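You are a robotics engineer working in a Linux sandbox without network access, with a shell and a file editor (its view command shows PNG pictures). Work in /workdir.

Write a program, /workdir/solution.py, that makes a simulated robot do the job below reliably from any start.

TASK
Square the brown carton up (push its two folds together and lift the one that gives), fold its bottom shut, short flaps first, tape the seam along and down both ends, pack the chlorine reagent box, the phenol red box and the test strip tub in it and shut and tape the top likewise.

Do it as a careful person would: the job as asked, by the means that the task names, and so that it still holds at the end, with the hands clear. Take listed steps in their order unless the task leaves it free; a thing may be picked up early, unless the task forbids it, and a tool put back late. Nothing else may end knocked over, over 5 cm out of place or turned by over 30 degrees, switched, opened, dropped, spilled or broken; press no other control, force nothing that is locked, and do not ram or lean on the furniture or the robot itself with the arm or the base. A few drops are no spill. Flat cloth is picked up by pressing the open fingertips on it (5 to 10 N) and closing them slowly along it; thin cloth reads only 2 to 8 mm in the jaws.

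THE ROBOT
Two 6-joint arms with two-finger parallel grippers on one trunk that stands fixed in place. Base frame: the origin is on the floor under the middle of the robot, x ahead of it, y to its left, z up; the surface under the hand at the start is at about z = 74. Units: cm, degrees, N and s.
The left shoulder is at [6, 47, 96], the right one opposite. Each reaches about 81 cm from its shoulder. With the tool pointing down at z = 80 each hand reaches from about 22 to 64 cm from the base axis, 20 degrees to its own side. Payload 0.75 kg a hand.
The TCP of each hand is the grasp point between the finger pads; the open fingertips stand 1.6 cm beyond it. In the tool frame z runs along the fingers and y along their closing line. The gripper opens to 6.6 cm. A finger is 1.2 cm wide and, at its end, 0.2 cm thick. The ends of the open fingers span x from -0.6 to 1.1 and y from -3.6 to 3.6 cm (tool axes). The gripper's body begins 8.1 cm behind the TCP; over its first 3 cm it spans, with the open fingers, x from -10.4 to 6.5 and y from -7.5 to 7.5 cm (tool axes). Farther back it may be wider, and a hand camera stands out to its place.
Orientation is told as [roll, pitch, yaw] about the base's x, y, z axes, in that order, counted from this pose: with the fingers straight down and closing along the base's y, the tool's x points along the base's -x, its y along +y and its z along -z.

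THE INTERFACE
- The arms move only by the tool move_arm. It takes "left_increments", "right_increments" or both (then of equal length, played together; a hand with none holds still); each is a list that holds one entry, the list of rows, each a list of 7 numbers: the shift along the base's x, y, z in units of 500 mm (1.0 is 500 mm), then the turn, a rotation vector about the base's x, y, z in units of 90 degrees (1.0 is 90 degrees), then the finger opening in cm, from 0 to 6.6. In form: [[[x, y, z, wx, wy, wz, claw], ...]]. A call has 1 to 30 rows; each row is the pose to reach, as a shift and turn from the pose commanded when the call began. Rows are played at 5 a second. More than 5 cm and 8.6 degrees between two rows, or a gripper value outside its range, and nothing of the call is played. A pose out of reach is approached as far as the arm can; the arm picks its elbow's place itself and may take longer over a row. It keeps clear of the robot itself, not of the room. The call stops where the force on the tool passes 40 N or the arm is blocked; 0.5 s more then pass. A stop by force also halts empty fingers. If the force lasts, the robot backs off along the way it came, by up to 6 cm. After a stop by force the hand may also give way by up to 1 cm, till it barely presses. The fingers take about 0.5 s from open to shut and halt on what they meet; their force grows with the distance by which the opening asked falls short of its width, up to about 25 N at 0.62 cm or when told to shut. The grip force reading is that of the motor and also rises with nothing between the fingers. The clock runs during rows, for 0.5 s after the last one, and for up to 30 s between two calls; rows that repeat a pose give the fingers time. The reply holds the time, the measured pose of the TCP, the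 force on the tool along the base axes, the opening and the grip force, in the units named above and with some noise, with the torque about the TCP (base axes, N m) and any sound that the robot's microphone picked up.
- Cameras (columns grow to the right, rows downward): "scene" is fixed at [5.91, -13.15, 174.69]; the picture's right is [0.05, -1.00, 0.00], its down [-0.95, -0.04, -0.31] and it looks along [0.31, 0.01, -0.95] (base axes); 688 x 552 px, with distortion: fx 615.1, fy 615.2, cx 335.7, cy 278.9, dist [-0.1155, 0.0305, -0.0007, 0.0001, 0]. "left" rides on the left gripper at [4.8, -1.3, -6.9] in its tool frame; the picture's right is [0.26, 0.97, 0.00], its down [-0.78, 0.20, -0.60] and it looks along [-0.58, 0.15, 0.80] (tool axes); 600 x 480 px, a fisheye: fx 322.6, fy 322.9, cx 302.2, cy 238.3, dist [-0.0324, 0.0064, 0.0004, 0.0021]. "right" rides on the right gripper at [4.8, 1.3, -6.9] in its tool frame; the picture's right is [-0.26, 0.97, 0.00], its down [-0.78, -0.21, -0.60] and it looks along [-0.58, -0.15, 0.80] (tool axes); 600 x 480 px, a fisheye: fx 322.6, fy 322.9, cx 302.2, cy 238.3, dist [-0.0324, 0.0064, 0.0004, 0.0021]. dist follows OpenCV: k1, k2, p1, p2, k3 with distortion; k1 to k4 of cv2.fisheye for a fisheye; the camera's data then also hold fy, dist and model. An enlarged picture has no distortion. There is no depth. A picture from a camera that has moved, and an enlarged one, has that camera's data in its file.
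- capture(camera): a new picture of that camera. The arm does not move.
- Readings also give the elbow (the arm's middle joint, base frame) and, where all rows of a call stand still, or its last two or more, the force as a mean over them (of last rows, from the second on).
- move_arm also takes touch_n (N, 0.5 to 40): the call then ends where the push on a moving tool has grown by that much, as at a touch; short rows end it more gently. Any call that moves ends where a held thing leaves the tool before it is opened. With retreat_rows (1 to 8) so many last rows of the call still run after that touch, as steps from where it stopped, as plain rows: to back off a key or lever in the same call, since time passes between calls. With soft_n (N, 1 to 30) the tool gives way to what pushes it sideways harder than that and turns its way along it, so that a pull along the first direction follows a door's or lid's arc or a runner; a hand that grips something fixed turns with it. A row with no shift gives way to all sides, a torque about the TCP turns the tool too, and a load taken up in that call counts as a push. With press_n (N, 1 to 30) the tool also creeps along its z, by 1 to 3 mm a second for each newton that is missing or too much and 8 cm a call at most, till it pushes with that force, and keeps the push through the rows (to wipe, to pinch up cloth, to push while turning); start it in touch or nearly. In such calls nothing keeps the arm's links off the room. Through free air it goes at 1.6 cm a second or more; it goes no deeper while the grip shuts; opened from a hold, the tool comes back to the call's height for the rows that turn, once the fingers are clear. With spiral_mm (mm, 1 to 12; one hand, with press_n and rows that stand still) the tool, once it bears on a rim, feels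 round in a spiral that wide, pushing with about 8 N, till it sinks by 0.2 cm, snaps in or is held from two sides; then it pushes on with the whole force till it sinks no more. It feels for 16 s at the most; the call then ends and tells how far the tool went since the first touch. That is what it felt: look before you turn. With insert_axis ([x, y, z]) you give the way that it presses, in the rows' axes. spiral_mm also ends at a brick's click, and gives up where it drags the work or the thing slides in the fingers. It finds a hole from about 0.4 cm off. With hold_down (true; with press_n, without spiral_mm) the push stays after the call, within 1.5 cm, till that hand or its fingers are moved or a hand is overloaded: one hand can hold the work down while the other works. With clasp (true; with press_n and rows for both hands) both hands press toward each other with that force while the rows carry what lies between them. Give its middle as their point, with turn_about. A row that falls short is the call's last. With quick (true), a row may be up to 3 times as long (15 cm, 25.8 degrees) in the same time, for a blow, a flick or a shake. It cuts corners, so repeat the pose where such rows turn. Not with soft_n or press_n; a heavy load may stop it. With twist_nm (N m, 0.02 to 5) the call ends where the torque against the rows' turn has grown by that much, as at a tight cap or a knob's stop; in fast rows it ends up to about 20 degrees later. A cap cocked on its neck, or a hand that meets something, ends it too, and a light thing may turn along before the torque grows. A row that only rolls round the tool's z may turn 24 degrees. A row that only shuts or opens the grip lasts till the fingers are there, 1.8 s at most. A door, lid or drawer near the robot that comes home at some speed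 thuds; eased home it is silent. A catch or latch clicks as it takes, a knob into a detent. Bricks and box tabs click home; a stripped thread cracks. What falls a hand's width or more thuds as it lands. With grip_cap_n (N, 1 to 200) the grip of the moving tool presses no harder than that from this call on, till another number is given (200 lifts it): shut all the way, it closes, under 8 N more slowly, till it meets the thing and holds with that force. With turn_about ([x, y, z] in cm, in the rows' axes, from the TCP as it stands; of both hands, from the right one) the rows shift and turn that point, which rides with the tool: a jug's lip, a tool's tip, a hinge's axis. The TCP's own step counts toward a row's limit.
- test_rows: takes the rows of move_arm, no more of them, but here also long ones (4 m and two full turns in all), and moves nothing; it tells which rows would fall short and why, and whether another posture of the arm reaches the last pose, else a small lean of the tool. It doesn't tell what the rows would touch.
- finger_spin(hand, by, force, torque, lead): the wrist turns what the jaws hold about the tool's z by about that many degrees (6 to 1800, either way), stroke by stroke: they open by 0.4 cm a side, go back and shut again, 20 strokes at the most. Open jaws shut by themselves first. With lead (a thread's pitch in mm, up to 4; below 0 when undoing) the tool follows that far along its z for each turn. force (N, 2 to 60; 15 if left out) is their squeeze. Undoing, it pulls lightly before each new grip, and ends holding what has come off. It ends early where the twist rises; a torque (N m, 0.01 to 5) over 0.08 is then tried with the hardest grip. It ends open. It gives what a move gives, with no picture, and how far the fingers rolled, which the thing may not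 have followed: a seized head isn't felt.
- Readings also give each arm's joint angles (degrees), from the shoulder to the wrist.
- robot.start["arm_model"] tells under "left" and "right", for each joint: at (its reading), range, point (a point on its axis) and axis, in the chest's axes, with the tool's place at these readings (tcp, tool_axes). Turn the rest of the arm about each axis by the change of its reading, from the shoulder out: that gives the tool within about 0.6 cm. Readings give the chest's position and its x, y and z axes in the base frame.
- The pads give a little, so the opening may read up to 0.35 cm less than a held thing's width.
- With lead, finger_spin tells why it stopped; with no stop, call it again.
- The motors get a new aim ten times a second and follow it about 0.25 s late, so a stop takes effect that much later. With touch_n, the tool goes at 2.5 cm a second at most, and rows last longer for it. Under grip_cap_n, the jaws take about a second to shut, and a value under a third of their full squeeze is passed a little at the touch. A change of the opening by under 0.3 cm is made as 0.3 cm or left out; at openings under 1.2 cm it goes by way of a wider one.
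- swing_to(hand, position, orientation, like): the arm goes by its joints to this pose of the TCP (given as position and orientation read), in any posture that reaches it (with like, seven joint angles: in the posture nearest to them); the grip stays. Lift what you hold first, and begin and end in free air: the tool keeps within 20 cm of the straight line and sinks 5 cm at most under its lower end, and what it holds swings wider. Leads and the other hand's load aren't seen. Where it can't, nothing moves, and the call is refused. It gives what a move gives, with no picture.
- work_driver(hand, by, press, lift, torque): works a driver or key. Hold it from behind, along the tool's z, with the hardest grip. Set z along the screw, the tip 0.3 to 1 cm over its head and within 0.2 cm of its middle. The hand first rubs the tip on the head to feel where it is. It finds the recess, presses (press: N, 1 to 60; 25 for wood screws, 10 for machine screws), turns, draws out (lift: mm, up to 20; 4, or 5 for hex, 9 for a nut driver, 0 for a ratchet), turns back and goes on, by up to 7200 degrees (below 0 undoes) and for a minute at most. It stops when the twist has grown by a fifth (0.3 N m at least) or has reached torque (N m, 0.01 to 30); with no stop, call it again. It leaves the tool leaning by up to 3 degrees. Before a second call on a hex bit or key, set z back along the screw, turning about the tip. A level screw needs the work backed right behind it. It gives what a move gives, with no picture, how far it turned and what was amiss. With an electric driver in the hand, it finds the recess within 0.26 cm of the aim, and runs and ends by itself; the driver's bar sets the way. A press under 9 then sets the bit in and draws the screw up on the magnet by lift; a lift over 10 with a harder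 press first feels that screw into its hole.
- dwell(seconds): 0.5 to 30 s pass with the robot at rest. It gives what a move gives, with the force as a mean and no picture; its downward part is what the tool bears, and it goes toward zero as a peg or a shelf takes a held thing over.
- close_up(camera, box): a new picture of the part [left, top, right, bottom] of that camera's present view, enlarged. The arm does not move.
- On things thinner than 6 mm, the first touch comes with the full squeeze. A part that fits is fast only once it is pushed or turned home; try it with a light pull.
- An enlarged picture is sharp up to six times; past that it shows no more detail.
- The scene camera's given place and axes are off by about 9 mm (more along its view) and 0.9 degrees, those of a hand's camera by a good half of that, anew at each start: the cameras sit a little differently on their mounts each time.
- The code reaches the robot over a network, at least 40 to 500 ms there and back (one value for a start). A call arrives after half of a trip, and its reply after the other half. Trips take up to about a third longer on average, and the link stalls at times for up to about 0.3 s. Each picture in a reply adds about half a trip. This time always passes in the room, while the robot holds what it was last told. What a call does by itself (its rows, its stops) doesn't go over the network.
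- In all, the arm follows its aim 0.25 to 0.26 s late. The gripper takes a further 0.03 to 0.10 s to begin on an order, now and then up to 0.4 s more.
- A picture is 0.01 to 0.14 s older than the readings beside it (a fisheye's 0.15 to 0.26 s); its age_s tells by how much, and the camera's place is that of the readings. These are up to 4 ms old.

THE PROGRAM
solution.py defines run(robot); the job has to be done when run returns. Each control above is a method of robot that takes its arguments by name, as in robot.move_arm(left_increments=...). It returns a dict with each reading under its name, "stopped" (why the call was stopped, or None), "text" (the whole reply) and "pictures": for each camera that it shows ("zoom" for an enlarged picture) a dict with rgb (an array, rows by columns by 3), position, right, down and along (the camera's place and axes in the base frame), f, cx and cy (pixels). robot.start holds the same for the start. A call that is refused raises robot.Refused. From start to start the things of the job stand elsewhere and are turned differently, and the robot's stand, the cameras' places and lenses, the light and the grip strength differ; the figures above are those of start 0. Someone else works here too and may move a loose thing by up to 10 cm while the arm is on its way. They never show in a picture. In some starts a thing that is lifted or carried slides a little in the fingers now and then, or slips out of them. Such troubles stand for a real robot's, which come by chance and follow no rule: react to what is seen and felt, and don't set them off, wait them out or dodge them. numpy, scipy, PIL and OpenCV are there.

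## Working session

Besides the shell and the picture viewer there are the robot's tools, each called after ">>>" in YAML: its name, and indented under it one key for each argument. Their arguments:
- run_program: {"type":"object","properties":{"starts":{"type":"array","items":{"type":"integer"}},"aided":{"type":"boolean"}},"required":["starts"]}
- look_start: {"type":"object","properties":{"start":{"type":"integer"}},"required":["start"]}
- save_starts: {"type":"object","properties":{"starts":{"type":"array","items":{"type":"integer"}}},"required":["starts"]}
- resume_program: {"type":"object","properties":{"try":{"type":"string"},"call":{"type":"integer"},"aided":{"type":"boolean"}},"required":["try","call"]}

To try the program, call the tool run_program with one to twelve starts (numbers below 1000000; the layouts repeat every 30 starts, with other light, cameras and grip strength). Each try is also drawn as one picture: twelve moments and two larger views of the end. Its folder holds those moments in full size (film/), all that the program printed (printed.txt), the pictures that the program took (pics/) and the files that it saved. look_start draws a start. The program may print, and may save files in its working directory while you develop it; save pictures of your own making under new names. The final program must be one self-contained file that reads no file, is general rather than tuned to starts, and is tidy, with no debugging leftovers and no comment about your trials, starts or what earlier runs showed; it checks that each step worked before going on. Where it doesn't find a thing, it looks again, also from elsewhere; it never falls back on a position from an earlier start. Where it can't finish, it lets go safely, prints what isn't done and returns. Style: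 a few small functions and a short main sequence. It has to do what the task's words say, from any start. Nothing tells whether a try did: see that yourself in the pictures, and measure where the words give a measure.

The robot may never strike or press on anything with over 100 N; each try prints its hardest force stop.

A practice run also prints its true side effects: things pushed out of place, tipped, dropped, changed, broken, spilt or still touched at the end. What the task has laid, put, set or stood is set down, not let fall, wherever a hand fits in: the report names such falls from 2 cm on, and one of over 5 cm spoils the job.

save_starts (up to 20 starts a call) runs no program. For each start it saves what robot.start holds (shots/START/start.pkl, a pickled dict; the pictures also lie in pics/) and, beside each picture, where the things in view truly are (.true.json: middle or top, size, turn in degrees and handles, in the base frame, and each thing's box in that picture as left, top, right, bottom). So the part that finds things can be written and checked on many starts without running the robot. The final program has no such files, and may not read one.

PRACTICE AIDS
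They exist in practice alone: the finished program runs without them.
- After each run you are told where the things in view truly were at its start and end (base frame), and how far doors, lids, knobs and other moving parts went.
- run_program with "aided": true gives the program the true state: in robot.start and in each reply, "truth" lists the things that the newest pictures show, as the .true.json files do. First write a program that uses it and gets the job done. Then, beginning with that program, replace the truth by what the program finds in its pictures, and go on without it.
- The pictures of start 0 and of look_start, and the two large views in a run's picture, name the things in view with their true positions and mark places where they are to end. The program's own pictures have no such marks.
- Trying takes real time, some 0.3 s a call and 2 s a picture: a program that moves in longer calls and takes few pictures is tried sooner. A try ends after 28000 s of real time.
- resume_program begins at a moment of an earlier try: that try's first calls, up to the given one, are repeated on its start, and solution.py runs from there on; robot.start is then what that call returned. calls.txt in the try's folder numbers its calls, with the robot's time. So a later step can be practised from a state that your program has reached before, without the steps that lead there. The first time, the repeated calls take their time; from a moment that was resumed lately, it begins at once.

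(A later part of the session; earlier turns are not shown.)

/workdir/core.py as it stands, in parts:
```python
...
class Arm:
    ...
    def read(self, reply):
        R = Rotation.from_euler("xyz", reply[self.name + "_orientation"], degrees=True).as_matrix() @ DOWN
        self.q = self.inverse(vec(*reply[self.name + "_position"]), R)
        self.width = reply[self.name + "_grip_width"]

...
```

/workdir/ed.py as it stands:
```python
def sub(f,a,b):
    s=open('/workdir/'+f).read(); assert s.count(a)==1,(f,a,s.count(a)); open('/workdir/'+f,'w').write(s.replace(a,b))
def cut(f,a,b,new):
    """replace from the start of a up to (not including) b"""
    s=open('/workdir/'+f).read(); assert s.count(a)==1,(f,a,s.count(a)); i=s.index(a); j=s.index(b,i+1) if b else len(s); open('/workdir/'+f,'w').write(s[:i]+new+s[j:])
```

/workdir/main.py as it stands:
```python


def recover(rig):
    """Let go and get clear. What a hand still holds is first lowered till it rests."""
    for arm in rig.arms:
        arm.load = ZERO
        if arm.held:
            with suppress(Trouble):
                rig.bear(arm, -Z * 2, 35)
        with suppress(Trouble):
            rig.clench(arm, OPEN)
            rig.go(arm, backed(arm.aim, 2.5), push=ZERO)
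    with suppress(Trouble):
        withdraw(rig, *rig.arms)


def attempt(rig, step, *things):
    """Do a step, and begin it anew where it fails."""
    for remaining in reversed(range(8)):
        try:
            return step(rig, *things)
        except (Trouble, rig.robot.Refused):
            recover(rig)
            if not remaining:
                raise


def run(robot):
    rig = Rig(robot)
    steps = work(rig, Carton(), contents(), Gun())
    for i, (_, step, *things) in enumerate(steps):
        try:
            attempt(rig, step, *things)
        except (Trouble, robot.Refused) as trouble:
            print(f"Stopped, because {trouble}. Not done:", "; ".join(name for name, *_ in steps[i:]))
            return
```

```bash
cd /workdir && grep -n "fallen\|upset" core.py see.py job.py main.py | cut -c1-170 && python3 mk.py -c 2000 x10.py >/dev/null; (for k in 0 1 2; do python3 dry.py $(seq $((k*10)) $((k*10+9))) > /tmp/dry$k.txt 2>&1 & done; wait); cat /tmp/dry[012].txt | grep -E "RANGE|CRASH|TROUB|GAVE|Error" | head; cat /tmp/dry[012].txt | grep -c "== end"; cat core.py see.py job.py main.py > solution.py; awk 'length>120{print FILENAME": "FNR": "length}' solution.py; python3 -m pyflakes solution.py 2>&1 | head; python3 -c "import ast;ast.parse(open('solution.py').read())"; wc -l solution.py; diff old3/job.py job.py | head -220
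```

```text
core.py:236:                hindrance, arm.held.upset = f"the {arm.held.name} has slipped from the hand", True
see.py:340:    """Something that is carried. Once upset, it may lie rolled about its length by any of its rolls."""
see.py:342:    upset = False
see.py:350:        if self.upset:
see.py:402:            self.appears(model, (*HUB[:2], 5.4), 40, range(0, 360, 10) if self.upset else range(-60, 61, 10))
job.py:91:    thing.upset = True
job.py:165:        item.upset = True
job.py:579:    """Lay the fallen gun on its plate, in the clearing."""
job.py:586:        raise Trouble("the fallen tape gun is out of reach")
30
solution.py: 1315: 121
python3.13: No module named pyflakes
1641 solution.py
88c88
<             thing.find(survey(rig, arm, place, [lean], known))
---
>             thing.make_out(survey(rig, arm, place, [lean], known))
90c90,91
<             return thing.find(survey(rig, arm, thing.x[:2], leans, known), afresh=True)
---
>             return thing.make_out(survey(rig, arm, thing.x[:2], leans, known), afresh=True)
>     thing.upset = True
163,171c164,165
<     check_held(arm, item)
< 
< 
< def has(arm, item):
<     return arm.grip == 0 and 1.5 < arm.width < item.width + 0.8
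< 
< 
< def check_held(arm, item):
<     if not has(arm, item):
---
>     if not 1.5 < arm.width < item.width + 0.8:
>         item.upset = True
172a167
>     arm.held = item
183c178
<         if has(arm, item):
---
>         if arm.held:
195d189
<     check_held(arm, item)
201c195
< def ways_to_move(arm, item, spots, things):
---
> def ways_to_move(arm, item, spots, carton, items):
202a197,200
>     def bumps(hold):
>         body = point(item.at(*hold), BODY)[:, :2]
>         return not carton.clears(body.mean(0), np.ptp(body, axis=0) / 2)
> 
204c202
<     free = [spot for spot in spots if all(thing.clears(spot, room) for thing in things if thing is not item)]
---
>     free = [spot for spot in spots if all(thing.clears(spot, room) for thing in [carton, *items] if thing is not item)]
208,210c206,212
<     for tilt, flip, spot, yaw in product(range(0, 56, 5), (0, 180), free, yaws):
<         lean = rot(np.cross(outward, Z) @ item.pose[1], tilt)
<         hold, place = (Z * (item.height - 0.4), lean @ rot(Z, flip) @ DOWN), on_table(*spot, yaw)
---
>     holds = [(Z * (item.height - 0.4), rot(np.cross(outward, Z) @ item.pose[1], tilt) @ rot(Z, flip) @ DOWN)
>              for tilt, flip in product(range(0, 56, 5), (0, 180))]
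>     if carton.hinge:  # it stands in the way
>         holds.sort(key=bumps)
>         free.sort(key=lambda spot: norm(spot - item.x[:2]))
>     for hold, spot, yaw in product(holds, free, yaws):
>         place = on_table(*spot, yaw)
222c224
<         loose, things = [item for item in items if not item.stowed()], [carton, *items]
---
>         loose = [item for item in items if not item.stowed()]
225,226c227,228
<         ways = chain(*[ways_to_move(rig.left, item, SLOTS, things) for item in loose],
<                      *[ways_to_move(rig.right, item, item.x[:2] + vec((-8, 8), (-3, 9), (-11, 3)), things)
---
>         ways = chain(*[ways_to_move(rig.left, item, SLOTS, carton, items) for item in loose],
>                      *[ways_to_move(rig.right, item, item.x[:2] + vec((-8, 8), (-3, 9), (-11, 3)), carton, items)
530c532
< GRASP, ROLLER = vec(-5, -1.75, 2.4), vec(13.75, -4.65, 3)  # in the gun's frame
---
> GRASP = vec(-5, -1.75, 2.4)  # in the gun's frame
533c535
< CARRY = vec(38, -50, 101)
---
> CARRY, CLEARING = vec(38, -50, 101), vec(44, -54)  # where there is room to turn it in the air and on the table
554a557,596
> def tipping(gun, lean, flip, by):
>     """The grip for the gun on its roll, and the hand's way: into the clearing, round by an angle, and over."""
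>     yaw, pitch = gun.x[2:]
>     hold = vec(-7, -1.75, 2.85), rot(X, 90) @ rot(Y, pitch + lean) @ rot(Z, flip) @ DOWN
>     there, turned = (*CLEARING, yaw, pitch), (*CLEARING, yaw + by, pitch)
>     stations = *np.linspace(gun.x, there, 5)[1:], *np.linspace(there, turned, 19)
>     way = [raised(within(on_roll(x), *hold), 2) for x in stations]
>     return hold, way + [within(on_roll(turned, tipped), *hold) for tipped in (0, 25, 50)]
> 
> 
> def hanging(gun, lean, flip, by):
>     """The same for the gun on its back: up by the handle's end till it hangs, round, and down with its nose trailing."""
>     def hand(ahead, height, tilt, turned=by):
>         return within(on_table(*CLEARING, gun.x[2] + turned), (ahead, 0, height), rot(Y, tilt) @ rot(Z, flip) @ DOWN)
> 
>     hold = vec(-11.3, -1.75, 2.3), rot(X, 180) @ rot(Y, lean) @ rot(Z, flip) @ DOWN
>     aloft = [hand(0, 31, 0, turned) for turned in np.linspace(0, by, 19)]
>     down = [hand(*station) for station in ((-12, 31, -10), (-8, 30, 32), (1, 25, 32), (10, 16, 20), (15, 4.2, 0))]
>     return hold, [raised(between(gun.at(*hold), aloft[0], 0.3), 15), *aloft, *down]
> 
> 
> def right_gun(rig, gun):
>     """Lay the fallen gun on its plate, in the clearing."""
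>     arm, plan = rig.right, hanging if gun.roll == 180 else tipping
>     turns = sorted((wrap(goal - gun.x[2]) + more for goal in (30, 0, 60) for more in (0, -360, 360)), key=abs)
>     ways = [plan(gun, lean, flip, by) for lean, by, flip in product((0, -15, 15, -30, 30), turns[:6], (0, 180))]
>     ways = [(hold, way) for hold, way in ways
>             if arm.reaches(backed(gun.at(*hold), 12), gun.at(*hold), *way, backed(way[-1], 12))]
>     if not ways:
>         raise Trouble("the fallen tape gun is out of reach")
>     hold, way = max(ways, key=lambda choice: fits(arm, gun.at(*choice[0])))
>     reach_for(rig, arm, gun, hold)
>     grip(rig, arm, gun)
>     rig.go(arm, *way, speed=1, hold=1)
>     rig.clench(arm, OPEN)
>     rig.go(arm, backed(arm.aim, 12), speed=1)
>     gun.x[:2] = CLEARING - (0, 4)
>     withdraw(rig, arm)
> 
> 
558a601,603
>     if gun.roll:
>         right_gun(rig, gun)
>         search(rig, arm, gun, GUN_AREA)
562,563c607,608
<     if not holds:
<         raise Trouble("the tape gun is out of reach")
---
>     if gun.roll or not holds:
>         raise Trouble("the tape gun cannot be taken as it lies")
582d626
<     check_held(arm, gun)
593d636
<     check_held(arm, gun)
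595d637
<     check_held(arm, gun)
598d639
<     check_held(arm, gun)
612c653
<         if has(rig.right, gun):
---
>         if rig.right.held:
614d654
<         rig.right.load = ZERO
726d765
<         check_held(rig.right, gun)
755c794
<     """Look into the carton. Gives the area, in square cm, that is bluer than its brown floor."""
---
>     """Look into the carton. Gives the area, in square cm, that is far brighter than its brown floor."""
760,761c799,800
<     blue = sample(view.colours[..., 2], view.project(point(carton.pose, floor)))
<     return np.sum(blue > 2 * np.median(blue) + 0.025) / 4
---
>     colours = sample(view.colours, view.project(point(carton.pose, floor)))
>     return np.sum((colours > np.median(colours, axis=(0, 1)) * (1.7, 2, 2) + 0.025).any(-1)) / 4
775d813
<     check_held(arm, item)
```

```bash
cd /workdir && grep -n "proof" old3/see.py | cut -c1-170; grep -h "find test s" runs/13[0-7]_*/log.txt runs/14[02]_*/log.txt | grep -o " s0\.[0-9]" | sort | uniq -c | tr '\n' ' '; echo; grep "find test s" runs/13[0-7]_*/log.txt runs/140_*/log.txt runs/142_start16[0124569]/log.txt | grep -E " s0\.(3|4[0-7])" | cut -c6-140 | head; python3 - <<'E'
from ed import *
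sub('job.py','''The same for the gun on its back: up by the handle's end till it hangs, round, and down with its nose trailing.''','''The same for the gun on its back: up by the handle's end till it hangs, round, and down, its nose trailing.''')
E
cat core.py see.py job.py main.py > solution.py; awk 'length>120{print FILENAME": "FNR": "length}' solution.py; python3 - <<'E'
import ast,re,collections
s=open('/workdir/solution.py').read(); t=ast.parse(s)
names=collections.Counter(re.findall(r'[A-Za-z_]\w*',s))
for n in ast.walk(t):
    if isinstance(n,(ast.FunctionDef,ast.ClassDef)) and names[n.name]<2: print('unused',n.name)
for n in t.body:
    if isinstance(n,ast.Assign):
        for k in ast.walk(n.targets[0]):
            if isinstance(k,ast.Name) and names[k.id]<2: print('unused',k.id)
    if isinstance(n,(ast.Import,ast.ImportFrom)):
        for a in n.names:
            if names[a.asname or a.name]<2: print('unused',a.name)
print(re.findall(r'.*(?:open\(|truth|pickle|print\().*',s))
E
```

```text
243:    proof, doubt = 0.48, 0.8  # the share of its outline that the pictures must bear out, and that ends the search
287:        if support < self.proof or not self.may_be_at(x[:2]):
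313:    proof, doubt, bounds, squeeze = 0.42, 0.6, ((18, -32), (64, 50)), 10
319:            self.proof = 0.35  # it may have toppled
     31  s0.4      20  s0.5      41  s0.6     168  s0.7     283  s0.8     119  s0.9 
unused run
['            print(f"Stopped, because {trouble}. Not done:", "; ".join(name for name, *_ in steps[i:]))']
```

```bash
cd /workdir && cp solution.py final_B.py && mkdir -p old5 && cp core.py see.py job.py main.py old5/
```

```text
(no output)
```

>>> run_program:
  starts: [1010,1011,1012,1013,1014,1015,1016,1017,1018,1019,1020,1021]
  aided: false

```text
start 1010: the program ran to its end; ended at 1394 s after 725 calls; force stops 0; side effects: none; picture: runs/143_start1010/film.png
truly, at the start (base frame, cm): brown carton middle [36.7, -9.3, 74.2], turned -111.0 degrees; chlorine reagent box middle [47.0, 18.1, 75.7], turned -117.0 degrees; brown carton inside top [32.5, -7.6, 81.8], turned -111.0 degrees; phenol red box middle [37.8, 24.9, 75.5], turned 51.0 degrees; test strip tub middle [34.9, 36.5, 76.2], turned -43.0 degrees; brown carton left wall middle [37.9, -6.0, 74.8], turned to 2.0 degrees (shut 90.0, open 0.0); brown carton front bottom flap middle [28.4, -6.1, 74.2], turned to 0.0 degrees (shut 90.0, open 0.0); brown carton back wall middle [31.3, -23.2, 75.1], turned to 178.0 degrees (shut 90.0, open 0.0); brown carton left bottom flap middle [30.0, -2.9, 74.8], turned to 0.0 degrees (shut 90.0, open 0.0); brown carton back bottom flap middle [23.0, -20.0, 75.1], turned to 0.0 degrees (shut 90.0, open 0.0); brown carton front top flap middle [45.0, -12.5, 74.2], turned to 0.0 degrees (shut 90.0, open 0.0); brown carton left top flap middle [45.9, -9.0, 74.8], turned to 0.0 degrees (shut 90.0, open 0.0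); brown carton back top flap middle [39.6, -26.4, 75.1], turned to 0.0 degrees (shut 90.0, open 0.0); leaflet middle [71.9, -12.5, 87.3], turned -90.0 degrees; blue tape gun middle [49.8, -45.3, 76.9], turned -8.0 degrees
truly, at the end (base frame, cm): brown carton middle [37.9, 1.9, 79.2], turned -13.0 degrees; brown carton back top flap middle [35.2, -9.4, 84.3], turned to 90.2 degrees (shut 90.0, open 0.0); brown carton back wall middle [34.3, -13.1, 79.2], turned to 89.7 degrees (shut 90.0, open 0.0); brown carton right top flap middle [43.3, -7.2, 83.9], turned to 90.0 degrees (shut 90.0, open 0.0); brown carton left top flap middle [28.9, -4.0, 83.9], turned to 90.1 degrees (shut 90.0, open 0.0); brown carton front top flap middle [37.0, -1.9, 84.3], turned to 90.3 degrees (shut 90.0, open 0.0); brown carton right wall middle [47.0, -8.2, 79.2], turned to 90.3 degrees (shut 90.0, open 0.0); brown carton left wall middle [25.2, -3.1, 79.2], turned to 90.3 degrees (shut 90.0, open 0.0); blue tape gun middle [48.8, -45.2, 76.9], turned -10.0 degrees
truly, parts that move: brown carton left wall turns from 90 (shut) to 0 (open) degrees: 2 at the start, 2 to 134.2 on the way, 90.3 at the end; brown carton front bottom flap turns from 90 (shut) to 0 (open) degrees: 0 at the start, -1.3 to 90.3 on the way, 90 at the end; brown carton back wall turns from 90 (shut) to 0 (open) degrees: 178 at the start, 45.8 to 178 on the way, 89.7 at the end; brown carton left bottom flap turns from 90 (shut) to 0 (open) degrees: 0 at the start, 0 to 142.6 on the way, 89.7 at the end; brown carton back bottom flap turns from 90 (shut) to 0 (open) degrees: 0 at the start, -1.4 to 90.3 on the way, 90 at the end; brown carton front top flap turns from 90 (shut) to 0 (open) degrees: 0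 at the start, -4.2 to 90.4 on the way, 90.3 at the end; brown carton left top flap turns from 90 (shut) to 0 (open) degrees: 0 at the start, -0.1 to 146 on the way, 90.1 at the end; brown carton back top flap turns from 90 (shut) to 0 (open) degrees: 0 at the start, -3.6 to 90.5 on the way, 90.2 at the end

start 1011: the program ran to its end; ended at 1366 s after 750 calls; force stops 0; side effects: none; picture: runs/143_start1011/film.png
truly, at the start (base frame, cm): brown carton middle [39.1, -16.7, 74.2], turned -90.0 degrees; chlorine reagent box middle [30.0, 11.2, 75.7], turned -9.0 degrees; brown carton inside top [34.6, -16.7, 81.8], turned -90.0 degrees; phenol red box middle [49.2, 19.9, 75.5], turned 35.0 degrees; test strip tub middle [41.2, 15.8, 76.2], turned 60.0 degrees; brown carton back top flap middle [48.0, -31.7, 75.1], turned to 0.0 degrees (shut 90.0, open 0.0); brown carton back wall middle [39.1, -31.7, 75.1], turned to 178.0 degrees (shut 90.0, open 0.0); brown carton right top flap middle [47.6, -35.2, 74.4], turned to -0.0 degrees (shut 90.0, open 0.0); brown carton right wall middle [39.1, -35.2, 74.4], turned to 2.0 degrees (shut 90.0, open 0.0); brown carton front top flap middle [48.0, -16.7, 74.2], turned to 0.0 degrees (shut 90.0, open 0.0); brown carton left top flap middle [47.6, -13.2, 74.8], turned to 0.0 degrees (shut 90.0, open 0.0); brown carton left wall middle [39.1, -13.2, 74.8], turned to 2.0 degrees (shut 90.0, open 0.0); brown carton back bottom flap middle [30.2, -31.7, 75.1], turned to 0.0 degrees (shut 90.0, open 0.0); brown carton right bottom flap middle [30.6, -35.2, 74.4], turned to -0.0 degrees (shut 90.0, open 0.0); brown carton front bottom flap middle [30.2, -16.7, 74.2], turned to 0.0 degrees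 (shut 90.0, open 0.0); brown carton left bottom flap middle [30.6, -13.2, 74.8], turned to 0.0 degrees (shut 90.0, open 0.0)
truly, at the end (base frame, cm): brown carton middle [39.2, 1.3, 79.2], turned -14.0 degrees; brown carton back top flap middle [36.5, -9.9, 84.3], turned to 90.2 degrees (shut 90.0, open 0.0); brown carton back wall middle [35.6, -13.6, 79.2], turned to 90.2 degrees (shut 90.0, open 0.0); brown carton right top flap middle [44.6, -7.9, 83.9], turned to 90.0 degrees (shut 90.0, open 0.0); brown carton left top flap middle [30.3, -4.4, 83.9], turned to 90.0 degrees (shut 90.0, open 0.0); brown carton front top flap middle [38.3, -2.4, 84.3], turned to 90.3 degrees (shut 90.0, open 0.0); brown carton right wall middle [48.3, -8.8, 79.2], turned to 89.8 degrees (shut 90.0, open 0.0); brown carton left wall middle [26.6, -3.5, 79.2], turned to 89.8 degrees (shut 90.0, open 0.0); brown carton back bottom flap middle [36.5, -9.9, 74.2], turned to 90.0 degrees (shut 90.0, open 0.0)
truly, parts that move: brown carton back top flap turns from 90 (shut) to 0 (open) degrees: 0 at the start, -2.8 to 90.3 on the way, 90.2 at the end; brown carton back wall turns from 90 (shut) to 0 (open) degrees: 178 at the start, 50.2 to 178 on the way, 90.2 at the end; brown carton right top flap turns from 90 (shut) to 0 (open) degrees: -0 at the start, -0 to 139.3 on the way, 90 at the end; brown carton right wall turns from 90 (shut) to 0 (open) degrees: 2 at the start, 2 to 129.8 on the way, 89.8 at the end; brown carton front top flap turns from 90 (shut) to 0 (open) degrees: 0 at the start, -4.8 to 90.3 on the way, 90.3 at the end; brown carton left top flap turns from 90 (shut) to 0 (open) degrees: 0 at the start, 0 to 145.9 on the way, 90 at the end; brown carton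 left wall turns from 90 (shut) to 0 (open) degrees: 2 at the start, 2 to 129.8 on the way, 89.8 at the end; brown carton back bottom flap turns from 90 (shut) to 0 (open) degrees: 0 at the start, -1.4 to 90.3 on the way, 90 at the end

start 1012: the program ran to its end; ended at 1276 s after 637 calls; force stops 4, the hardest at 48 N; side effects: none; picture: runs/143_start1012/film.png
truly, at the start (base frame, cm): brown carton middle [34.9, -16.2, 74.2], turned -93.0 degrees; chlorine reagent box middle [36.4, 9.6, 75.7], turned 50.0 degrees; brown carton inside top [30.4, -15.9, 81.8], turned -93.0 degrees; phenol red box middle [34.6, 22.3, 75.5], turned -176.0 degrees; test strip tub middle [56.2, 2.7, 76.2], turned -149.0 degrees; brown carton back wall middle [34.1, -31.1, 75.1], turned to 178.0 degrees (shut 90.0, open 0.0); brown carton back top flap middle [43.0, -31.6, 75.1], turned to 0.0 degrees (shut 90.0, open 0.0); brown carton front top flap middle [43.7, -16.6, 74.2], turned to 0.0 degrees (shut 90.0, open 0.0); brown carton left wall middle [35.0, -12.7, 74.8], turned to 2.0 degrees (shut 90.0, open 0.0); brown carton left top flap middle [43.5, -13.1, 74.8], turned to 0.0 degrees (shut 90.0, open 0.0); brown carton back bottom flap middle [25.2, -30.7, 75.1], turned to 0.0 degrees (shut 90.0, open 0.0); brown carton front bottom flap middle [26.0, -15.7, 74.2], turned to 0.0 degrees (shut 90.0, open 0.0); brown carton left bottom flap middle [26.5, -12.2, 74.8], turned to 0.0 degrees (shut 90.0, open 0.0); leaflet middle [68.5, -24.4, 87.3], turned -90.0 degrees
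truly, at the end (base frame, cm): brown carton middle [29.7, -11.7, 86.6], turned -22.0 degrees; chlorine reagent box middle [56.6, 26.0, 75.7], turned -1.0 degrees; brown carton inside top [32.6, -4.6, 91.1], turned -22.0 degrees; phenol red box middle [27.9, 15.7, 75.5], turned -1.0 degrees; test strip tub middle [27.8, 26.0, 76.2], turned -153.0 degrees; brown carton front bottom flap middle [30.8, -8.8, 94.0], turned to 53.1 degrees (shut 90.0, open 0.0); brown carton right bottom flap middle [39.7, -7.4, 91.4], turned to 88.6 degrees (shut 90.0, open 0.0); brown carton back bottom flap middle [34.9, -0.5, 94.0], turned to 52.7 degrees (shut 90.0, open 0.0); brown carton right wall middle [43.2, -8.9, 86.6], turned to 88.0 degrees (shut 90.0, open 0.0); brown carton back wall middle [36.0, 2.3, 86.6], turned to 92.0 degrees (shut 90.0, open 0.0); brown carton left bottom flap middle [26.0, -2.0, 91.4], turned to 88.6 degrees (shut 90.0, open 0.0); brown carton front top flap middle [29.7, -11.7, 77.8], turned to -0.5 degrees (shut 90.0, open 0.0); brown carton left wall middle [22.5, -0.4, 86.6], turned to 88.0 degrees (shut 90.0, open 0.0); brown carton right top flap middle [43.1, -8.9, 78.2], turned to 1.2 degrees (shut 90.0, open 0.0); blue tape gun middle [58.0, -14.3, 82.3], turned -173.0 degrees; brown carton back top flap middle [36.0, 2.3, 77.8], turned to 1.3 degrees (shut 90.0, open 0.0)
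truly, parts that move: brown carton back wall turns from 90 (shut) to 0 (open) degrees: 178 at the start, 53.5 to 178 on the way, 92 at the end; brown carton back top flap turns from 90 (shut) to 0 (open) degrees: 0 at the start, -1.5 to 1.9 on the way, 1.3 at the end; brown carton front top flap turns from 90 (shut) to 0 (open) degrees: 0 at the start, -5.4 to 3.7 on the way, -0.5 at the end; brown carton left wall turns from 90 (shut) to 0 (open) degrees: 2 at the start, 2 to 126.5 on the way, 88 at the end; brown carton left top flap turns from 90 (shut) to 0 (open) degrees: 0 at the start, 0 to 0 on the way, 0 at the end; brown carton back bottom flap turns from 90 (shut) to 0 (open) degrees: 0 at the start, -1.4 to 90.3 on the way, 52.7 at the end; brown carton front bottom flap turns from 90 (shut) to 0 (open) degrees: 0 at the start, -1.5 to 90.3 on the way, 53.1 at the end; brown carton left bottom flap turns from 90 (shut) to 0 (open) degrees: 0 at the start, 0 to 145.2 on the way, 88.6 at the end
Stopped, because the fallen tape gun is out of reach. Not done: tape the bottom; turn the carton over; pack the chlorine reagent box; pack the phenol red box; pack the test strip tub; fold the short top flaps; fold the long top flaps; tape the top

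start 1013: the program ran to its end; ended at 1574 s after 783 calls; force stops 0; side effects: none; picture: runs/143_start1013/film.png
truly, at the start (base frame, cm): brown carton middle [42.4, -13.8, 74.2], turned -102.0 degrees; chlorine reagent box middle [55.0, 4.8, 75.7], turned -55.0 degrees; brown carton inside top [38.0, -12.9, 81.8], turned -102.0 degrees; phenol red box middle [29.6, 16.2, 75.5], turned 103.0 degrees; test strip tub middle [39.5, 7.8, 76.2], turned 2.0 degrees; brown carton back wall middle [39.4, -28.5, 75.1], turned to 178.0 degrees (shut 90.0, open 0.0); brown carton back bottom flap middle [30.7, -26.7, 75.1], turned to 0.0 degrees (shut 90.0, open 0.0); brown carton left bottom flap middle [34.8, -8.6, 74.8], turned to 0.0 degrees (shut 90.0, open 0.0); brown carton left wall middle [43.1, -10.4, 74.8], turned to 2.0 degrees (shut 90.0, open 0.0); brown carton front bottom flap middle [33.7, -12.0, 74.2], turned to 0.0 degrees (shut 90.0, open 0.0); brown carton right wall middle [38.7, -31.9, 74.4], turned to 2.0 degrees (shut 90.0, open 0.0); brown carton back top flap middle [48.1, -30.3, 75.1], turned to 0.0 degrees (shut 90.0, open 0.0); brown carton right bottom flap middle [30.4, -30.2, 74.4], turned to -0.0 degrees (shut 90.0, open 0.0); brown carton front top flap middle [51.1, -15.6, 74.2], turned to 0.0 degrees (shut 90.0, open 0.0); brown carton left top flap middle [51.4, -12.1, 74.8], turned to 0.0 degrees (shut 90.0, open 0.0); brown carton right top flap middle [47.0, -33.6, 74.4], turned to -0.0 degrees (shut 90.0, open 0.0)
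truly, at the end (base frame, cm): brown carton middle [37.9, 1.0, 79.2], turned -13.0 degrees; brown carton back top flap middle [35.4, -10.2, 84.3], turned to 90.2 degrees (shut 90.0, open 0.0); brown carton back wall middle [34.5, -14.0, 79.2], turned to 90.5 degrees (shut 90.0, open 0.0); brown carton right top flap middle [43.4, -8.2, 83.9], turned to 90.0 degrees (shut 90.0, open 0.0); brown carton left top flap middle [29.0, -4.8, 83.9], turned to 90.1 degrees (shut 90.0, open 0.0); brown carton front top flap middle [37.0, -2.7, 84.3], turned to 90.3 degrees (shut 90.0, open 0.0); brown carton right wall middle [47.1, -9.0, 79.2], turned to 89.5 degrees (shut 90.0, open 0.0); brown carton left wall middle [25.3, -3.9, 79.2], turned to 89.5 degrees (shut 90.0, open 0.0); brown carton back bottom flap middle [35.4, -10.2, 74.2], turned to 90.0 degrees (shut 90.0, open 0.0)
truly, parts that move: brown carton back wall turns from 90 (shut) to 0 (open) degrees: 178 at the start, 45 to 178 on the way, 90.5 at the end; brown carton back bottom flap turns from 90 (shut) to 0 (open) degrees: 0 at the start, -0.5 to 90.3 on the way, 90 at the end; brown carton left bottom flap turns from 90 (shut) to 0 (open) degrees: 0 at the start, 0 to 145.6 on the way, 89.7 at the end; brown carton left wall turns from 90 (shut) to 0 (open) degrees: 2 at the start, 2 to 135 on the way, 89.5 at the end; brown carton front bottom flap turns from 90 (shut) to 0 (open) degrees: 0 at the start, -1.9 to 90.3 on the way, 90 at the end; brown carton right wall turns from 90 (shut) to 0 (open) degrees: 2 at the start, 2 to 135 on the way, 89.5 at the end; brown carton back top flap turns from 90 (shut) to 0 (open) degrees: 0 at the start, -1.6 to 90.3 on the way, 90.2 at the end; brown carton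 right bottom flap turns from 90 (shut) to 0 (open) degrees: -0 at the start, -0 to 144.5 on the way, 89.7 at the end

start 1014: the program ran to its end; ended at 1533 s after 820 calls; force stops 0; side effects: none; picture: runs/143_start1014/film.png
truly, at the start (base frame, cm): brown carton middle [38.1, -11.5, 74.2], turned -87.0 degrees; chlorine reagent box middle [38.4, 16.8, 75.7], turned 138.0 degrees; brown carton inside top [33.7, -11.7, 81.8], turned -87.0 degrees; phenol red box middle [58.3, 14.4, 75.5], turned 79.0 degrees; test strip tub middle [55.2, 3.2, 76.2], turned 53.0 degrees; brown carton left wall middle [38.0, -7.9, 74.8], turned to 2.0 degrees (shut 90.0, open 0.0); brown carton left bottom flap middle [29.5, -8.3, 74.8], turned to 0.0 degrees (shut 90.0, open 0.0); brown carton front bottom flap middle [29.3, -11.9, 74.2], turned to 0.0 degrees (shut 90.0, open 0.0); brown carton left top flap middle [46.5, -7.6, 74.8], turned to 0.0 degrees (shut 90.0, open 0.0); brown carton back bottom flap middle [29.9, -26.8, 75.1], turned to 0.0 degrees (shut 90.0, open 0.0); brown carton back wall middle [38.8, -26.4, 75.1], turned to 178.0 degrees (shut 90.0, open 0.0); brown carton front top flap middle [47.0, -11.0, 74.2], turned to 0.0 degrees (shut 90.0, open 0.0); brown carton back top flap middle [47.7, -26.0, 75.1], turned to 0.0 degrees (shut 90.0, open 0.0)
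truly, at the end (base frame, cm): brown carton middle [37.8, 0.3, 79.2], turned -13.0 degrees; brown carton back top flap middle [35.3, -11.0, 84.3], turned to 90.2 degrees (shut 90.0, open 0.0); brown carton back wall middle [34.5, -14.7, 79.2], turned to 90.2 degrees (shut 90.0, open 0.0); brown carton right top flap middle [43.4, -8.9, 83.9], turned to 90.2 degrees (shut 90.0, open 0.0); brown carton left top flap middle [29.0, -5.6, 83.9], turned to 90.4 degrees (shut 90.0, open 0.0); brown carton front top flap middle [37.0, -3.5, 84.3], turned to 90.3 degrees (shut 90.0, open 0.0); brown carton right wall middle [47.1, -9.7, 79.2], turned to 89.8 degrees (shut 90.0, open 0.0); brown carton left wall middle [25.3, -4.8, 79.2], turned to 89.8 degrees (shut 90.0, open 0.0)
truly, parts that move: brown carton left wall turns from 90 (shut) to 0 (open) degrees: 2 at the start, 2 to 128.2 on the way, 89.8 at the end; brown carton left bottom flap turns from 90 (shut) to 0 (open) degrees: 0 at the start, 0 to 145.2 on the way, 89.7 at the end; brown carton front bottom flap turns from 90 (shut) to 0 (open) degrees: 0 at the start, -0.6 to 90.3 on the way, 90 at the end; brown carton left top flap turns from 90 (shut) to 0 (open) degrees: 0 at the start, 0 to 146 on the way, 90.4 at the end; brown carton back bottom flap turns from 90 (shut) to 0 (open) degrees: 0 at the start, -0.8 to 90.3 on the way, 90 at the end; brown carton back wall turns from 90 (shut) to 0 (open) degrees: 178 at the start, 51.8 to 178 on the way, 90.2 at the end; brown carton front top flap turns from 90 (shut) to 0 (open) degrees: 0 at the start, -5.4 to 90.4 on the way, 90.3 at the end; brown carton back top flap turns from 90 (shut) to 0 (open) degrees: 0 at the start, -2.5 to 90.4 on the way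, 90.2 at the end

start 1015: the program ran to its end; ended at 1576 s after 778 calls; force stops 0; side effects: none; picture: runs/143_start1015/film.png
truly, at the start (base frame, cm): brown carton middle [44.2, -10.9, 74.2], turned -81.0 degrees; chlorine reagent box middle [30.1, 6.3, 75.7], turned 69.0 degrees; brown carton inside top [39.8, -11.6, 81.8], turned -81.0 degrees; phenol red box middle [43.1, 17.0, 75.5], turned 9.0 degrees; test strip tub middle [53.7, 19.9, 76.2], turned 125.0 degrees; brown carton front bottom flap middle [35.5, -12.3, 74.2], turned to 0.0 degrees (shut 90.0, open 0.0); brown carton back bottom flap middle [37.8, -27.1, 75.1], turned to 0.0 degrees (shut 90.0, open 0.0); brown carton left bottom flap middle [35.3, -8.8, 74.8], turned to 0.0 degrees (shut 90.0, open 0.0); brown carton back wall middle [46.6, -25.7, 75.1], turned to 178.0 degrees (shut 90.0, open 0.0); brown carton left wall middle [43.7, -7.4, 74.8], turned to 2.0 degrees (shut 90.0, open 0.0); brown carton right bottom flap middle [38.8, -30.5, 74.4], turned to -0.0 degrees (shut 90.0, open 0.0); brown carton right wall middle [47.2, -29.2, 74.4], turned to 2.0 degrees (shut 90.0, open 0.0); brown carton front top flap middle [53.0, -9.5, 74.2], turned to 0.0 degrees (shut 90.0, open 0.0); brown carton back top flap middle [55.4, -24.3, 75.1], turned to 0.0 degrees (shut 90.0, open 0.0); brown carton left top flap middle [52.1, -6.1, 74.8], turned to 0.0 degrees (shut 90.0, open 0.0); brown carton right top flap middle [55.5, -27.8, 74.4], turned to -0.0 degrees (shut 90.0, open 0.0)
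truly, at the end (base frame, cm): brown carton middle [38.3, 1.8, 79.2], turned -12.0 degrees; brown carton back top flap middle [35.8, -9.5, 84.3], turned to 90.2 degrees (shut 90.0, open 0.0); brown carton back wall middle [35.0, -13.2, 79.2], turned to 90.1 degrees (shut 90.0, open 0.0); brown carton right top flap middle [43.9, -7.3, 83.9], turned to 90.0 degrees (shut 90.0, open 0.0); brown carton left top flap middle [29.5, -4.1, 83.9], turned to 90.1 degrees (shut 90.0, open 0.0); brown carton front top flap middle [37.5, -1.9, 84.3], turned to 90.3 degrees (shut 90.0, open 0.0); brown carton right wall middle [47.6, -8.1, 79.2], turned to 89.9 degrees (shut 90.0, open 0.0); brown carton left wall middle [25.7, -3.3, 79.2], turned to 89.9 degrees (shut 90.0, open 0.0); brown carton back bottom flap middle [35.8, -9.5, 74.2], turned to 90.0 degrees (shut 90.0, open 0.0)
truly, parts that move: brown carton front bottom flap turns from 90 (shut) to 0 (open) degrees: 0 at the start, -2.1 to 90.3 on the way, 90 at the end; brown carton back bottom flap turns from 90 (shut) to 0 (open) degrees: 0 at the start, -0.7 to 90.4 on the way, 90 at the end; brown carton left bottom flap turns from 90 (shut) to 0 (open) degrees: 0 at the start, 0 to 145.3 on the way, 89.7 at the end; brown carton back wall turns from 90 (shut) to 0 (open) degrees: 178 at the start, 46.9 to 178 on the way, 90.1 at the end; brown carton left wall turns from 90 (shut) to 0 (open) degrees: 2 at the start, 2 to 133.1 on the way, 89.9 at the end; brown carton right bottom flap turns from 90 (shut) to 0 (open) degrees: -0 at the start, -0 to 144.6 on the way, 89.7 at the end; brown carton right wall turns from 90 (shut) to 0 (open) degrees: 2 at the start, 2 to 133.1 on the way, 89.9 at the end; brown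 carton front top flap turns from 90 (shut) to 0 (open) degrees: 0 at the start, -5.3 to 90.4 on the way, 90.3 at the end

start 1016: the program ran to its end; ended at 1529 s after 748 calls; force stops 0; side effects: none; picture: runs/143_start1016/film.png
truly, at the start (base frame, cm): brown carton middle [44.6, -23.6, 74.2], turned -87.0 degrees; chlorine reagent box middle [45.0, 0.6, 75.7], turned 126.0 degrees; brown carton inside top [40.2, -23.8, 81.8], turned -87.0 degrees; phenol red box middle [56.4, 19.6, 75.5], turned 48.0 degrees; test strip tub middle [61.1, 11.2, 76.2], turned 131.0 degrees; brown carton front bottom flap middle [35.7, -24.0, 74.2], turned to 0.0 degrees (shut 90.0, open 0.0); brown carton left bottom flap middle [36.0, -20.5, 74.8], turned to 0.0 degrees (shut 90.0, open 0.0); brown carton back bottom flap middle [36.4, -39.0, 75.1], turned to 0.0 degrees (shut 90.0, open 0.0); brown carton left wall middle [44.4, -20.1, 74.8], turned to 2.0 degrees (shut 90.0, open 0.0); brown carton back wall middle [45.3, -38.6, 75.1], turned to 178.0 degrees (shut 90.0, open 0.0); brown carton left top flap middle [52.9, -19.7, 74.8], turned to 0.0 degrees (shut 90.0, open 0.0); brown carton front top flap middle [53.5, -23.2, 74.2], turned to 0.0 degrees (shut 90.0, open 0.0); brown carton back top flap middle [54.2, -38.2, 75.1], turned to 0.0 degrees (shut 90.0, open 0.0)
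truly, at the end (base frame, cm): brown carton middle [37.8, 1.3, 79.2], turned -11.0 degrees; brown carton back top flap middle [35.2, -10.0, 84.3], turned to 90.2 degrees (shut 90.0, open 0.0); brown carton back wall middle [34.5, -13.7, 79.2], turned to 88.4 degrees (shut 90.0, open 0.0); brown carton right top flap middle [43.4, -7.5, 83.9], turned to 90.0 degrees (shut 90.0, open 0.0); brown carton left top flap middle [28.9, -4.9, 83.9], turned to 90.1 degrees (shut 90.0, open 0.0); brown carton front top flap middle [37.1, -2.5, 84.3], turned to 90.3 degrees (shut 90.0, open 0.0); brown carton right wall middle [47.1, -8.3, 79.2], turned to 91.6 degrees (shut 90.0, open 0.0); brown carton left wall middle [25.1, -4.1, 79.2], turned to 91.5 degrees (shut 90.0, open 0.0)
truly, parts that move: brown carton front bottom flap turns from 90 (shut) to 0 (open) degrees: 0 at the start, -1.9 to 90.3 on the way, 90 at the end; brown carton left bottom flap turns from 90 (shut) to 0 (open) degrees: 0 at the start, 0 to 142.1 on the way, 89.7 at the end; brown carton back bottom flap turns from 90 (shut) to 0 (open) degrees: 0 at the start, -1.4 to 90.1 on the way, 90 at the end; brown carton left wall turns from 90 (shut) to 0 (open) degrees: 2 at the start, 2 to 134 on the way, 91.5 at the end; brown carton back wall turns from 90 (shut) to 0 (open) degrees: 178 at the start, 46 to 178 on the way, 88.4 at the end; brown carton left top flap turns from 90 (shut) to 0 (open) degrees: 0 at the start, 0 to 146.1 on the way, 90.1 at the end; brown carton front top flap turns from 90 (shut) to 0 (open) degrees: 0 at the start, -2.7 to 90.3 on the way, 90.3 at the end; brown carton back top flap turns from 90 (shut) to 0 (open) degrees: 0 at the start, -2.5 to 90.4 on the way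, 90.2 at the end

start 1017: the program ran to its end; ended at 1730 s after 796 calls; force stops 0; side effects: none; picture: runs/143_start1017/film.png
truly, at the start (base frame, cm): brown carton middle [41.1, -23.6, 74.2], turned -88.0 degrees; chlorine reagent box middle [37.2, 6.8, 75.7], turned 51.0 degrees; brown carton inside top [36.6, -23.8, 81.8], turned -88.0 degrees; phenol red box middle [45.0, 15.8, 75.5], turned -52.0 degrees; test strip tub middle [60.6, -3.3, 76.2], turned -162.0 degrees; brown carton back wall middle [41.5, -38.6, 75.1], turned to 178.0 degrees (shut 90.0, open 0.0); brown carton back top flap middle [50.4, -38.3, 75.1], turned to 0.0 degrees (shut 90.0, open 0.0); brown carton front top flap middle [50.0, -23.4, 74.2], turned to 0.0 degrees (shut 90.0, open 0.0); brown carton left wall middle [41.0, -20.1, 74.8], turned to 2.0 degrees (shut 90.0, open 0.0); brown carton left top flap middle [49.5, -19.9, 74.8], turned to 0.0 degrees (shut 90.0, open 0.0); brown carton back bottom flap middle [32.6, -38.9, 75.1], turned to 0.0 degrees (shut 90.0, open 0.0); brown carton front bottom flap middle [32.2, -23.9, 74.2], turned to 0.0 degrees (shut 90.0, open 0.0); brown carton left bottom flap middle [32.5, -20.4, 74.8], turned to 0.0 degrees (shut 90.0, open 0.0); leaflet middle [79.5, -27.7, 87.3], turned -90.0 degrees; blue tape gun middle [55.9, -64.0, 76.9], turned 28.0 degrees
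truly, at the end (base frame, cm): brown carton middle [38.2, 1.3, 79.2], turned -12.0 degrees; brown carton back top flap middle [35.7, -10.0, 84.3], turned to 90.2 degrees (shut 90.0, open 0.0); brown carton back wall middle [34.9, -13.7, 79.2], turned to 89.4 degrees (shut 90.0, open 0.0); brown carton right top flap middle [43.8, -7.7, 83.9], turned to 90.0 degrees (shut 90.0, open 0.0); brown carton left top flap middle [29.3, -4.7, 83.9], turned to 90.0 degrees (shut 90.0, open 0.0); brown carton front top flap middle [37.4, -2.4, 84.3], turned to 90.3 degrees (shut 90.0, open 0.0); brown carton right wall middle [47.5, -8.5, 79.2], turned to 90.6 degrees (shut 90.0, open 0.0); brown carton left wall middle [25.6, -3.9, 79.2], turned to 90.6 degrees (shut 90.0, open 0.0)
truly, parts that move: brown carton back wall turns from 90 (shut) to 0 (open) degrees: 178 at the start, 51 to 178 on the way, 89.4 at the end; brown carton back top flap turns from 90 (shut) to 0 (open) degrees: 0 at the start, -3.9 to 90.4 on the way, 90.2 at the end; brown carton front top flap turns from 90 (shut) to 0 (open) degrees: 0 at the start, -5.1 to 90.3 on the way, 90.3 at the end; brown carton left wall turns from 90 (shut) to 0 (open) degrees: 2 at the start, 2 to 129 on the way, 90.6 at the end; brown carton left top flap turns from 90 (shut) to 0 (open) degrees: 0 at the start, 0 to 145.6 on the way, 90 at the end; brown carton back bottom flap turns from 90 (shut) to 0 (open) degrees: 0 at the start, -1.4 to 90.3 on the way, 90 at the end; brown carton front bottom flap turns from 90 (shut) to 0 (open) degrees: 0 at the start, -1.5 to 90.3 on the way, 90 at the end; brown carton left bottom flap turns from 90 (shut) to 0 (open) degrees: 0 at the start, 0 to 140.4 on the way, 89.7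 at the end

start 1018: the program ran to its end; ended at 1459 s after 755 calls; force stops 0; side effects: none; picture: runs/143_start1018/film.png
truly, at the start (base frame, cm): brown carton middle [34.4, -10.8, 74.2], turned -56.0 degrees; chlorine reagent box middle [28.3, 16.6, 75.7], turned -122.0 degrees; brown carton inside top [30.7, -13.3, 81.8], turned -56.0 degrees; phenol red box middle [39.0, 33.8, 75.5], turned 96.0 degrees; test strip tub middle [50.1, 11.0, 76.2], turned -36.0 degrees; brown carton left wall middle [32.5, -7.9, 74.8], turned to 2.0 degrees (shut 90.0, open 0.0); brown carton left bottom flap middle [25.4, -12.6, 74.8], turned to 0.0 degrees (shut 90.0, open 0.0); brown carton front bottom flap middle [27.0, -15.8, 74.2], turned to 0.0 degrees (shut 90.0, open 0.0); brown carton left top flap middle [39.5, -3.2, 74.8], turned to 0.0 degrees (shut 90.0, open 0.0); brown carton front top flap middle [41.8, -5.9, 74.2], turned to 0.0 degrees (shut 90.0, open 0.0); brown carton back wall middle [42.7, -23.3, 75.1], turned to 178.0 degrees (shut 90.0, open 0.0); brown carton back bottom flap middle [35.4, -28.2, 75.1], turned to 0.0 degrees (shut 90.0, open 0.0); brown carton back top flap middle [50.1, -18.3, 75.1], turned to 0.0 degrees (shut 90.0, open 0.0); leaflet middle [71.7, -10.5, 87.3], turned -92.0 degrees; blue tape gun middle [47.6, -45.3, 76.9], turned -11.0 degrees
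truly, at the end (base frame, cm): brown carton middle [38.4, 1.8, 79.2], turned -12.0 degrees; brown carton back top flap middle [35.9, -9.5, 84.3], turned to 90.2 degrees (shut 90.0, open 0.0); brown carton back wall middle [35.1, -13.2, 79.2], turned to 90.1 degrees (shut 90.0, open 0.0); brown carton right top flap middle [43.9, -7.3, 83.9], turned to 90.0 degrees (shut 90.0, open 0.0); brown carton left top flap middle [29.5, -4.1, 83.9], turned to 90.0 degrees (shut 90.0, open 0.0); brown carton front top flap middle [37.5, -1.9, 84.3], turned to 90.3 degrees (shut 90.0, open 0.0); brown carton right wall middle [47.6, -8.1, 79.2], turned to 89.9 degrees (shut 90.0, open 0.0); brown carton left wall middle [25.8, -3.3, 79.2], turned to 89.9 degrees (shut 90.0, open 0.0); blue tape gun middle [47.1, -45.7, 76.9], turned -16.0 degrees
truly, parts that move: brown carton left wall turns from 90 (shut) to 0 (open) degrees: 2 at the start, 2 to 129.5 on the way, 89.9 at the end; brown carton left bottom flap turns from 90 (shut) to 0 (open) degrees: 0 at the start, 0 to 145 on the way, 89.7 at the end; brown carton front bottom flap turns from 90 (shut) to 0 (open) degrees: 0 at the start, -1.5 to 90.3 on the way, 90 at the end; brown carton left top flap turns from 90 (shut) to 0 (open) degrees: 0 at the start, 0 to 145.5 on the way, 90 at the end; brown carton front top flap turns from 90 (shut) to 0 (open) degrees: 0 at the start, -3.4 to 90.4 on the way, 90.3 at the end; brown carton back wall turns from 90 (shut) to 0 (open) degrees: 178 at the start, 50.5 to 178 on the way, 90.1 at the end; brown carton back bottom flap turns from 90 (shut) to 0 (open) degrees: 0 at the start, -1.5 to 90.3 on the way, 90 at the end; brown carton back top flap turns from 90 (shut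) to 0 (open) degrees: 0 at the start, -1.4 to 90.6 on the way, 90.2 at the end

start 1019: the program ran to its end; ended at 1426 s after 773 calls; force stops 0; side effects: none; picture: runs/143_start1019/film.png
truly, at the start (base frame, cm): brown carton middle [38.1, -10.0, 74.2], turned -71.0 degrees; chlorine reagent box middle [31.5, 22.8, 75.7], turned -151.0 degrees; brown carton inside top [33.9, -11.4, 81.8], turned -71.0 degrees; phenol red box middle [52.4, 13.6, 75.5], turned 150.0 degrees; test strip tub middle [42.1, 11.1, 76.2], turned -90.0 degrees; brown carton left bottom flap middle [28.9, -9.4, 74.8], turned to 0.0 degrees (shut 90.0, open 0.0); brown carton front bottom flap middle [29.7, -12.9, 74.2], turned to 0.0 degrees (shut 90.0, open 0.0); brown carton left wall middle [36.9, -6.7, 74.8], turned to 2.0 degrees (shut 90.0, open 0.0); brown carton back bottom flap middle [34.6, -27.1, 75.1], turned to 0.0 degrees (shut 90.0, open 0.0); brown carton back wall middle [43.0, -24.2, 75.1], turned to 178.0 degrees (shut 90.0, open 0.0); brown carton left top flap middle [45.0, -3.9, 74.8], turned to 0.0 degrees (shut 90.0, open 0.0); brown carton front top flap middle [46.5, -7.1, 74.2], turned to 0.0 degrees (shut 90.0, open 0.0); brown carton back top flap middle [51.4, -21.3, 75.1], turned to 0.0 degrees (shut 90.0, open 0.0); leaflet middle [68.3, -16.2, 87.3], turned -88.0 degrees
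truly, at the end (base frame, cm): brown carton middle [38.7, 1.6, 79.2], turned -12.0 degrees; brown carton back top flap middle [36.4, -9.7, 84.3], turned to 90.2 degrees (shut 90.0, open 0.0); brown carton back wall middle [35.6, -13.4, 79.2], turned to 90.6 degrees (shut 90.0, open 0.0); brown carton right top flap middle [44.4, -7.5, 83.9], turned to 90.0 degrees (shut 90.0, open 0.0); brown carton left top flap middle [29.9, -4.4, 83.9], turned to 90.0 degrees (shut 90.0, open 0.0); brown carton front top flap middle [37.9, -2.1, 84.3], turned to 90.3 degrees (shut 90.0, open 0.0); brown carton right wall middle [48.1, -8.2, 79.2], turned to 89.4 degrees (shut 90.0, open 0.0); brown carton left wall middle [26.2, -3.6, 79.2], turned to 89.4 degrees (shut 90.0, open 0.0); blue tape gun middle [32.1, -55.6, 76.9], turned 30.0 degrees
truly, parts that move: brown carton left bottom flap turns from 90 (shut) to 0 (open) degrees: 0 at the start, 0 to 144.7 on the way, 89.7 at the end; brown carton front bottom flap turns from 90 (shut) to 0 (open) degrees: 0 at the start, -1.5 to 90.3 on the way, 90 at the end; brown carton left wall turns from 90 (shut) to 0 (open) degrees: 2 at the start, 2 to 128.1 on the way, 89.4 at the end; brown carton back bottom flap turns from 90 (shut) to 0 (open) degrees: 0 at the start, -1.4 to 90.3 on the way, 90 at the end; brown carton back wall turns from 90 (shut) to 0 (open) degrees: 178 at the start, 51.9 to 178 on the way, 90.6 at the end; brown carton left top flap turns from 90 (shut) to 0 (open) degrees: 0 at the start, 0 to 145.2 on the way, 90 at the end; brown carton front top flap turns from 90 (shut) to 0 (open) degrees: 0 at the start, -1.8 to 90.4 on the way, 90.3 at the end; brown carton back top flap turns from 90 (shut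) to 0 (open) degrees: 0 at the start, -1.5 to 90.4 on the way, 90.2 at the end

start 1020: the program ran to its end; ended at 1474 s after 731 calls; force stops 0; side effects: none; picture: runs/143_start1020/film.png
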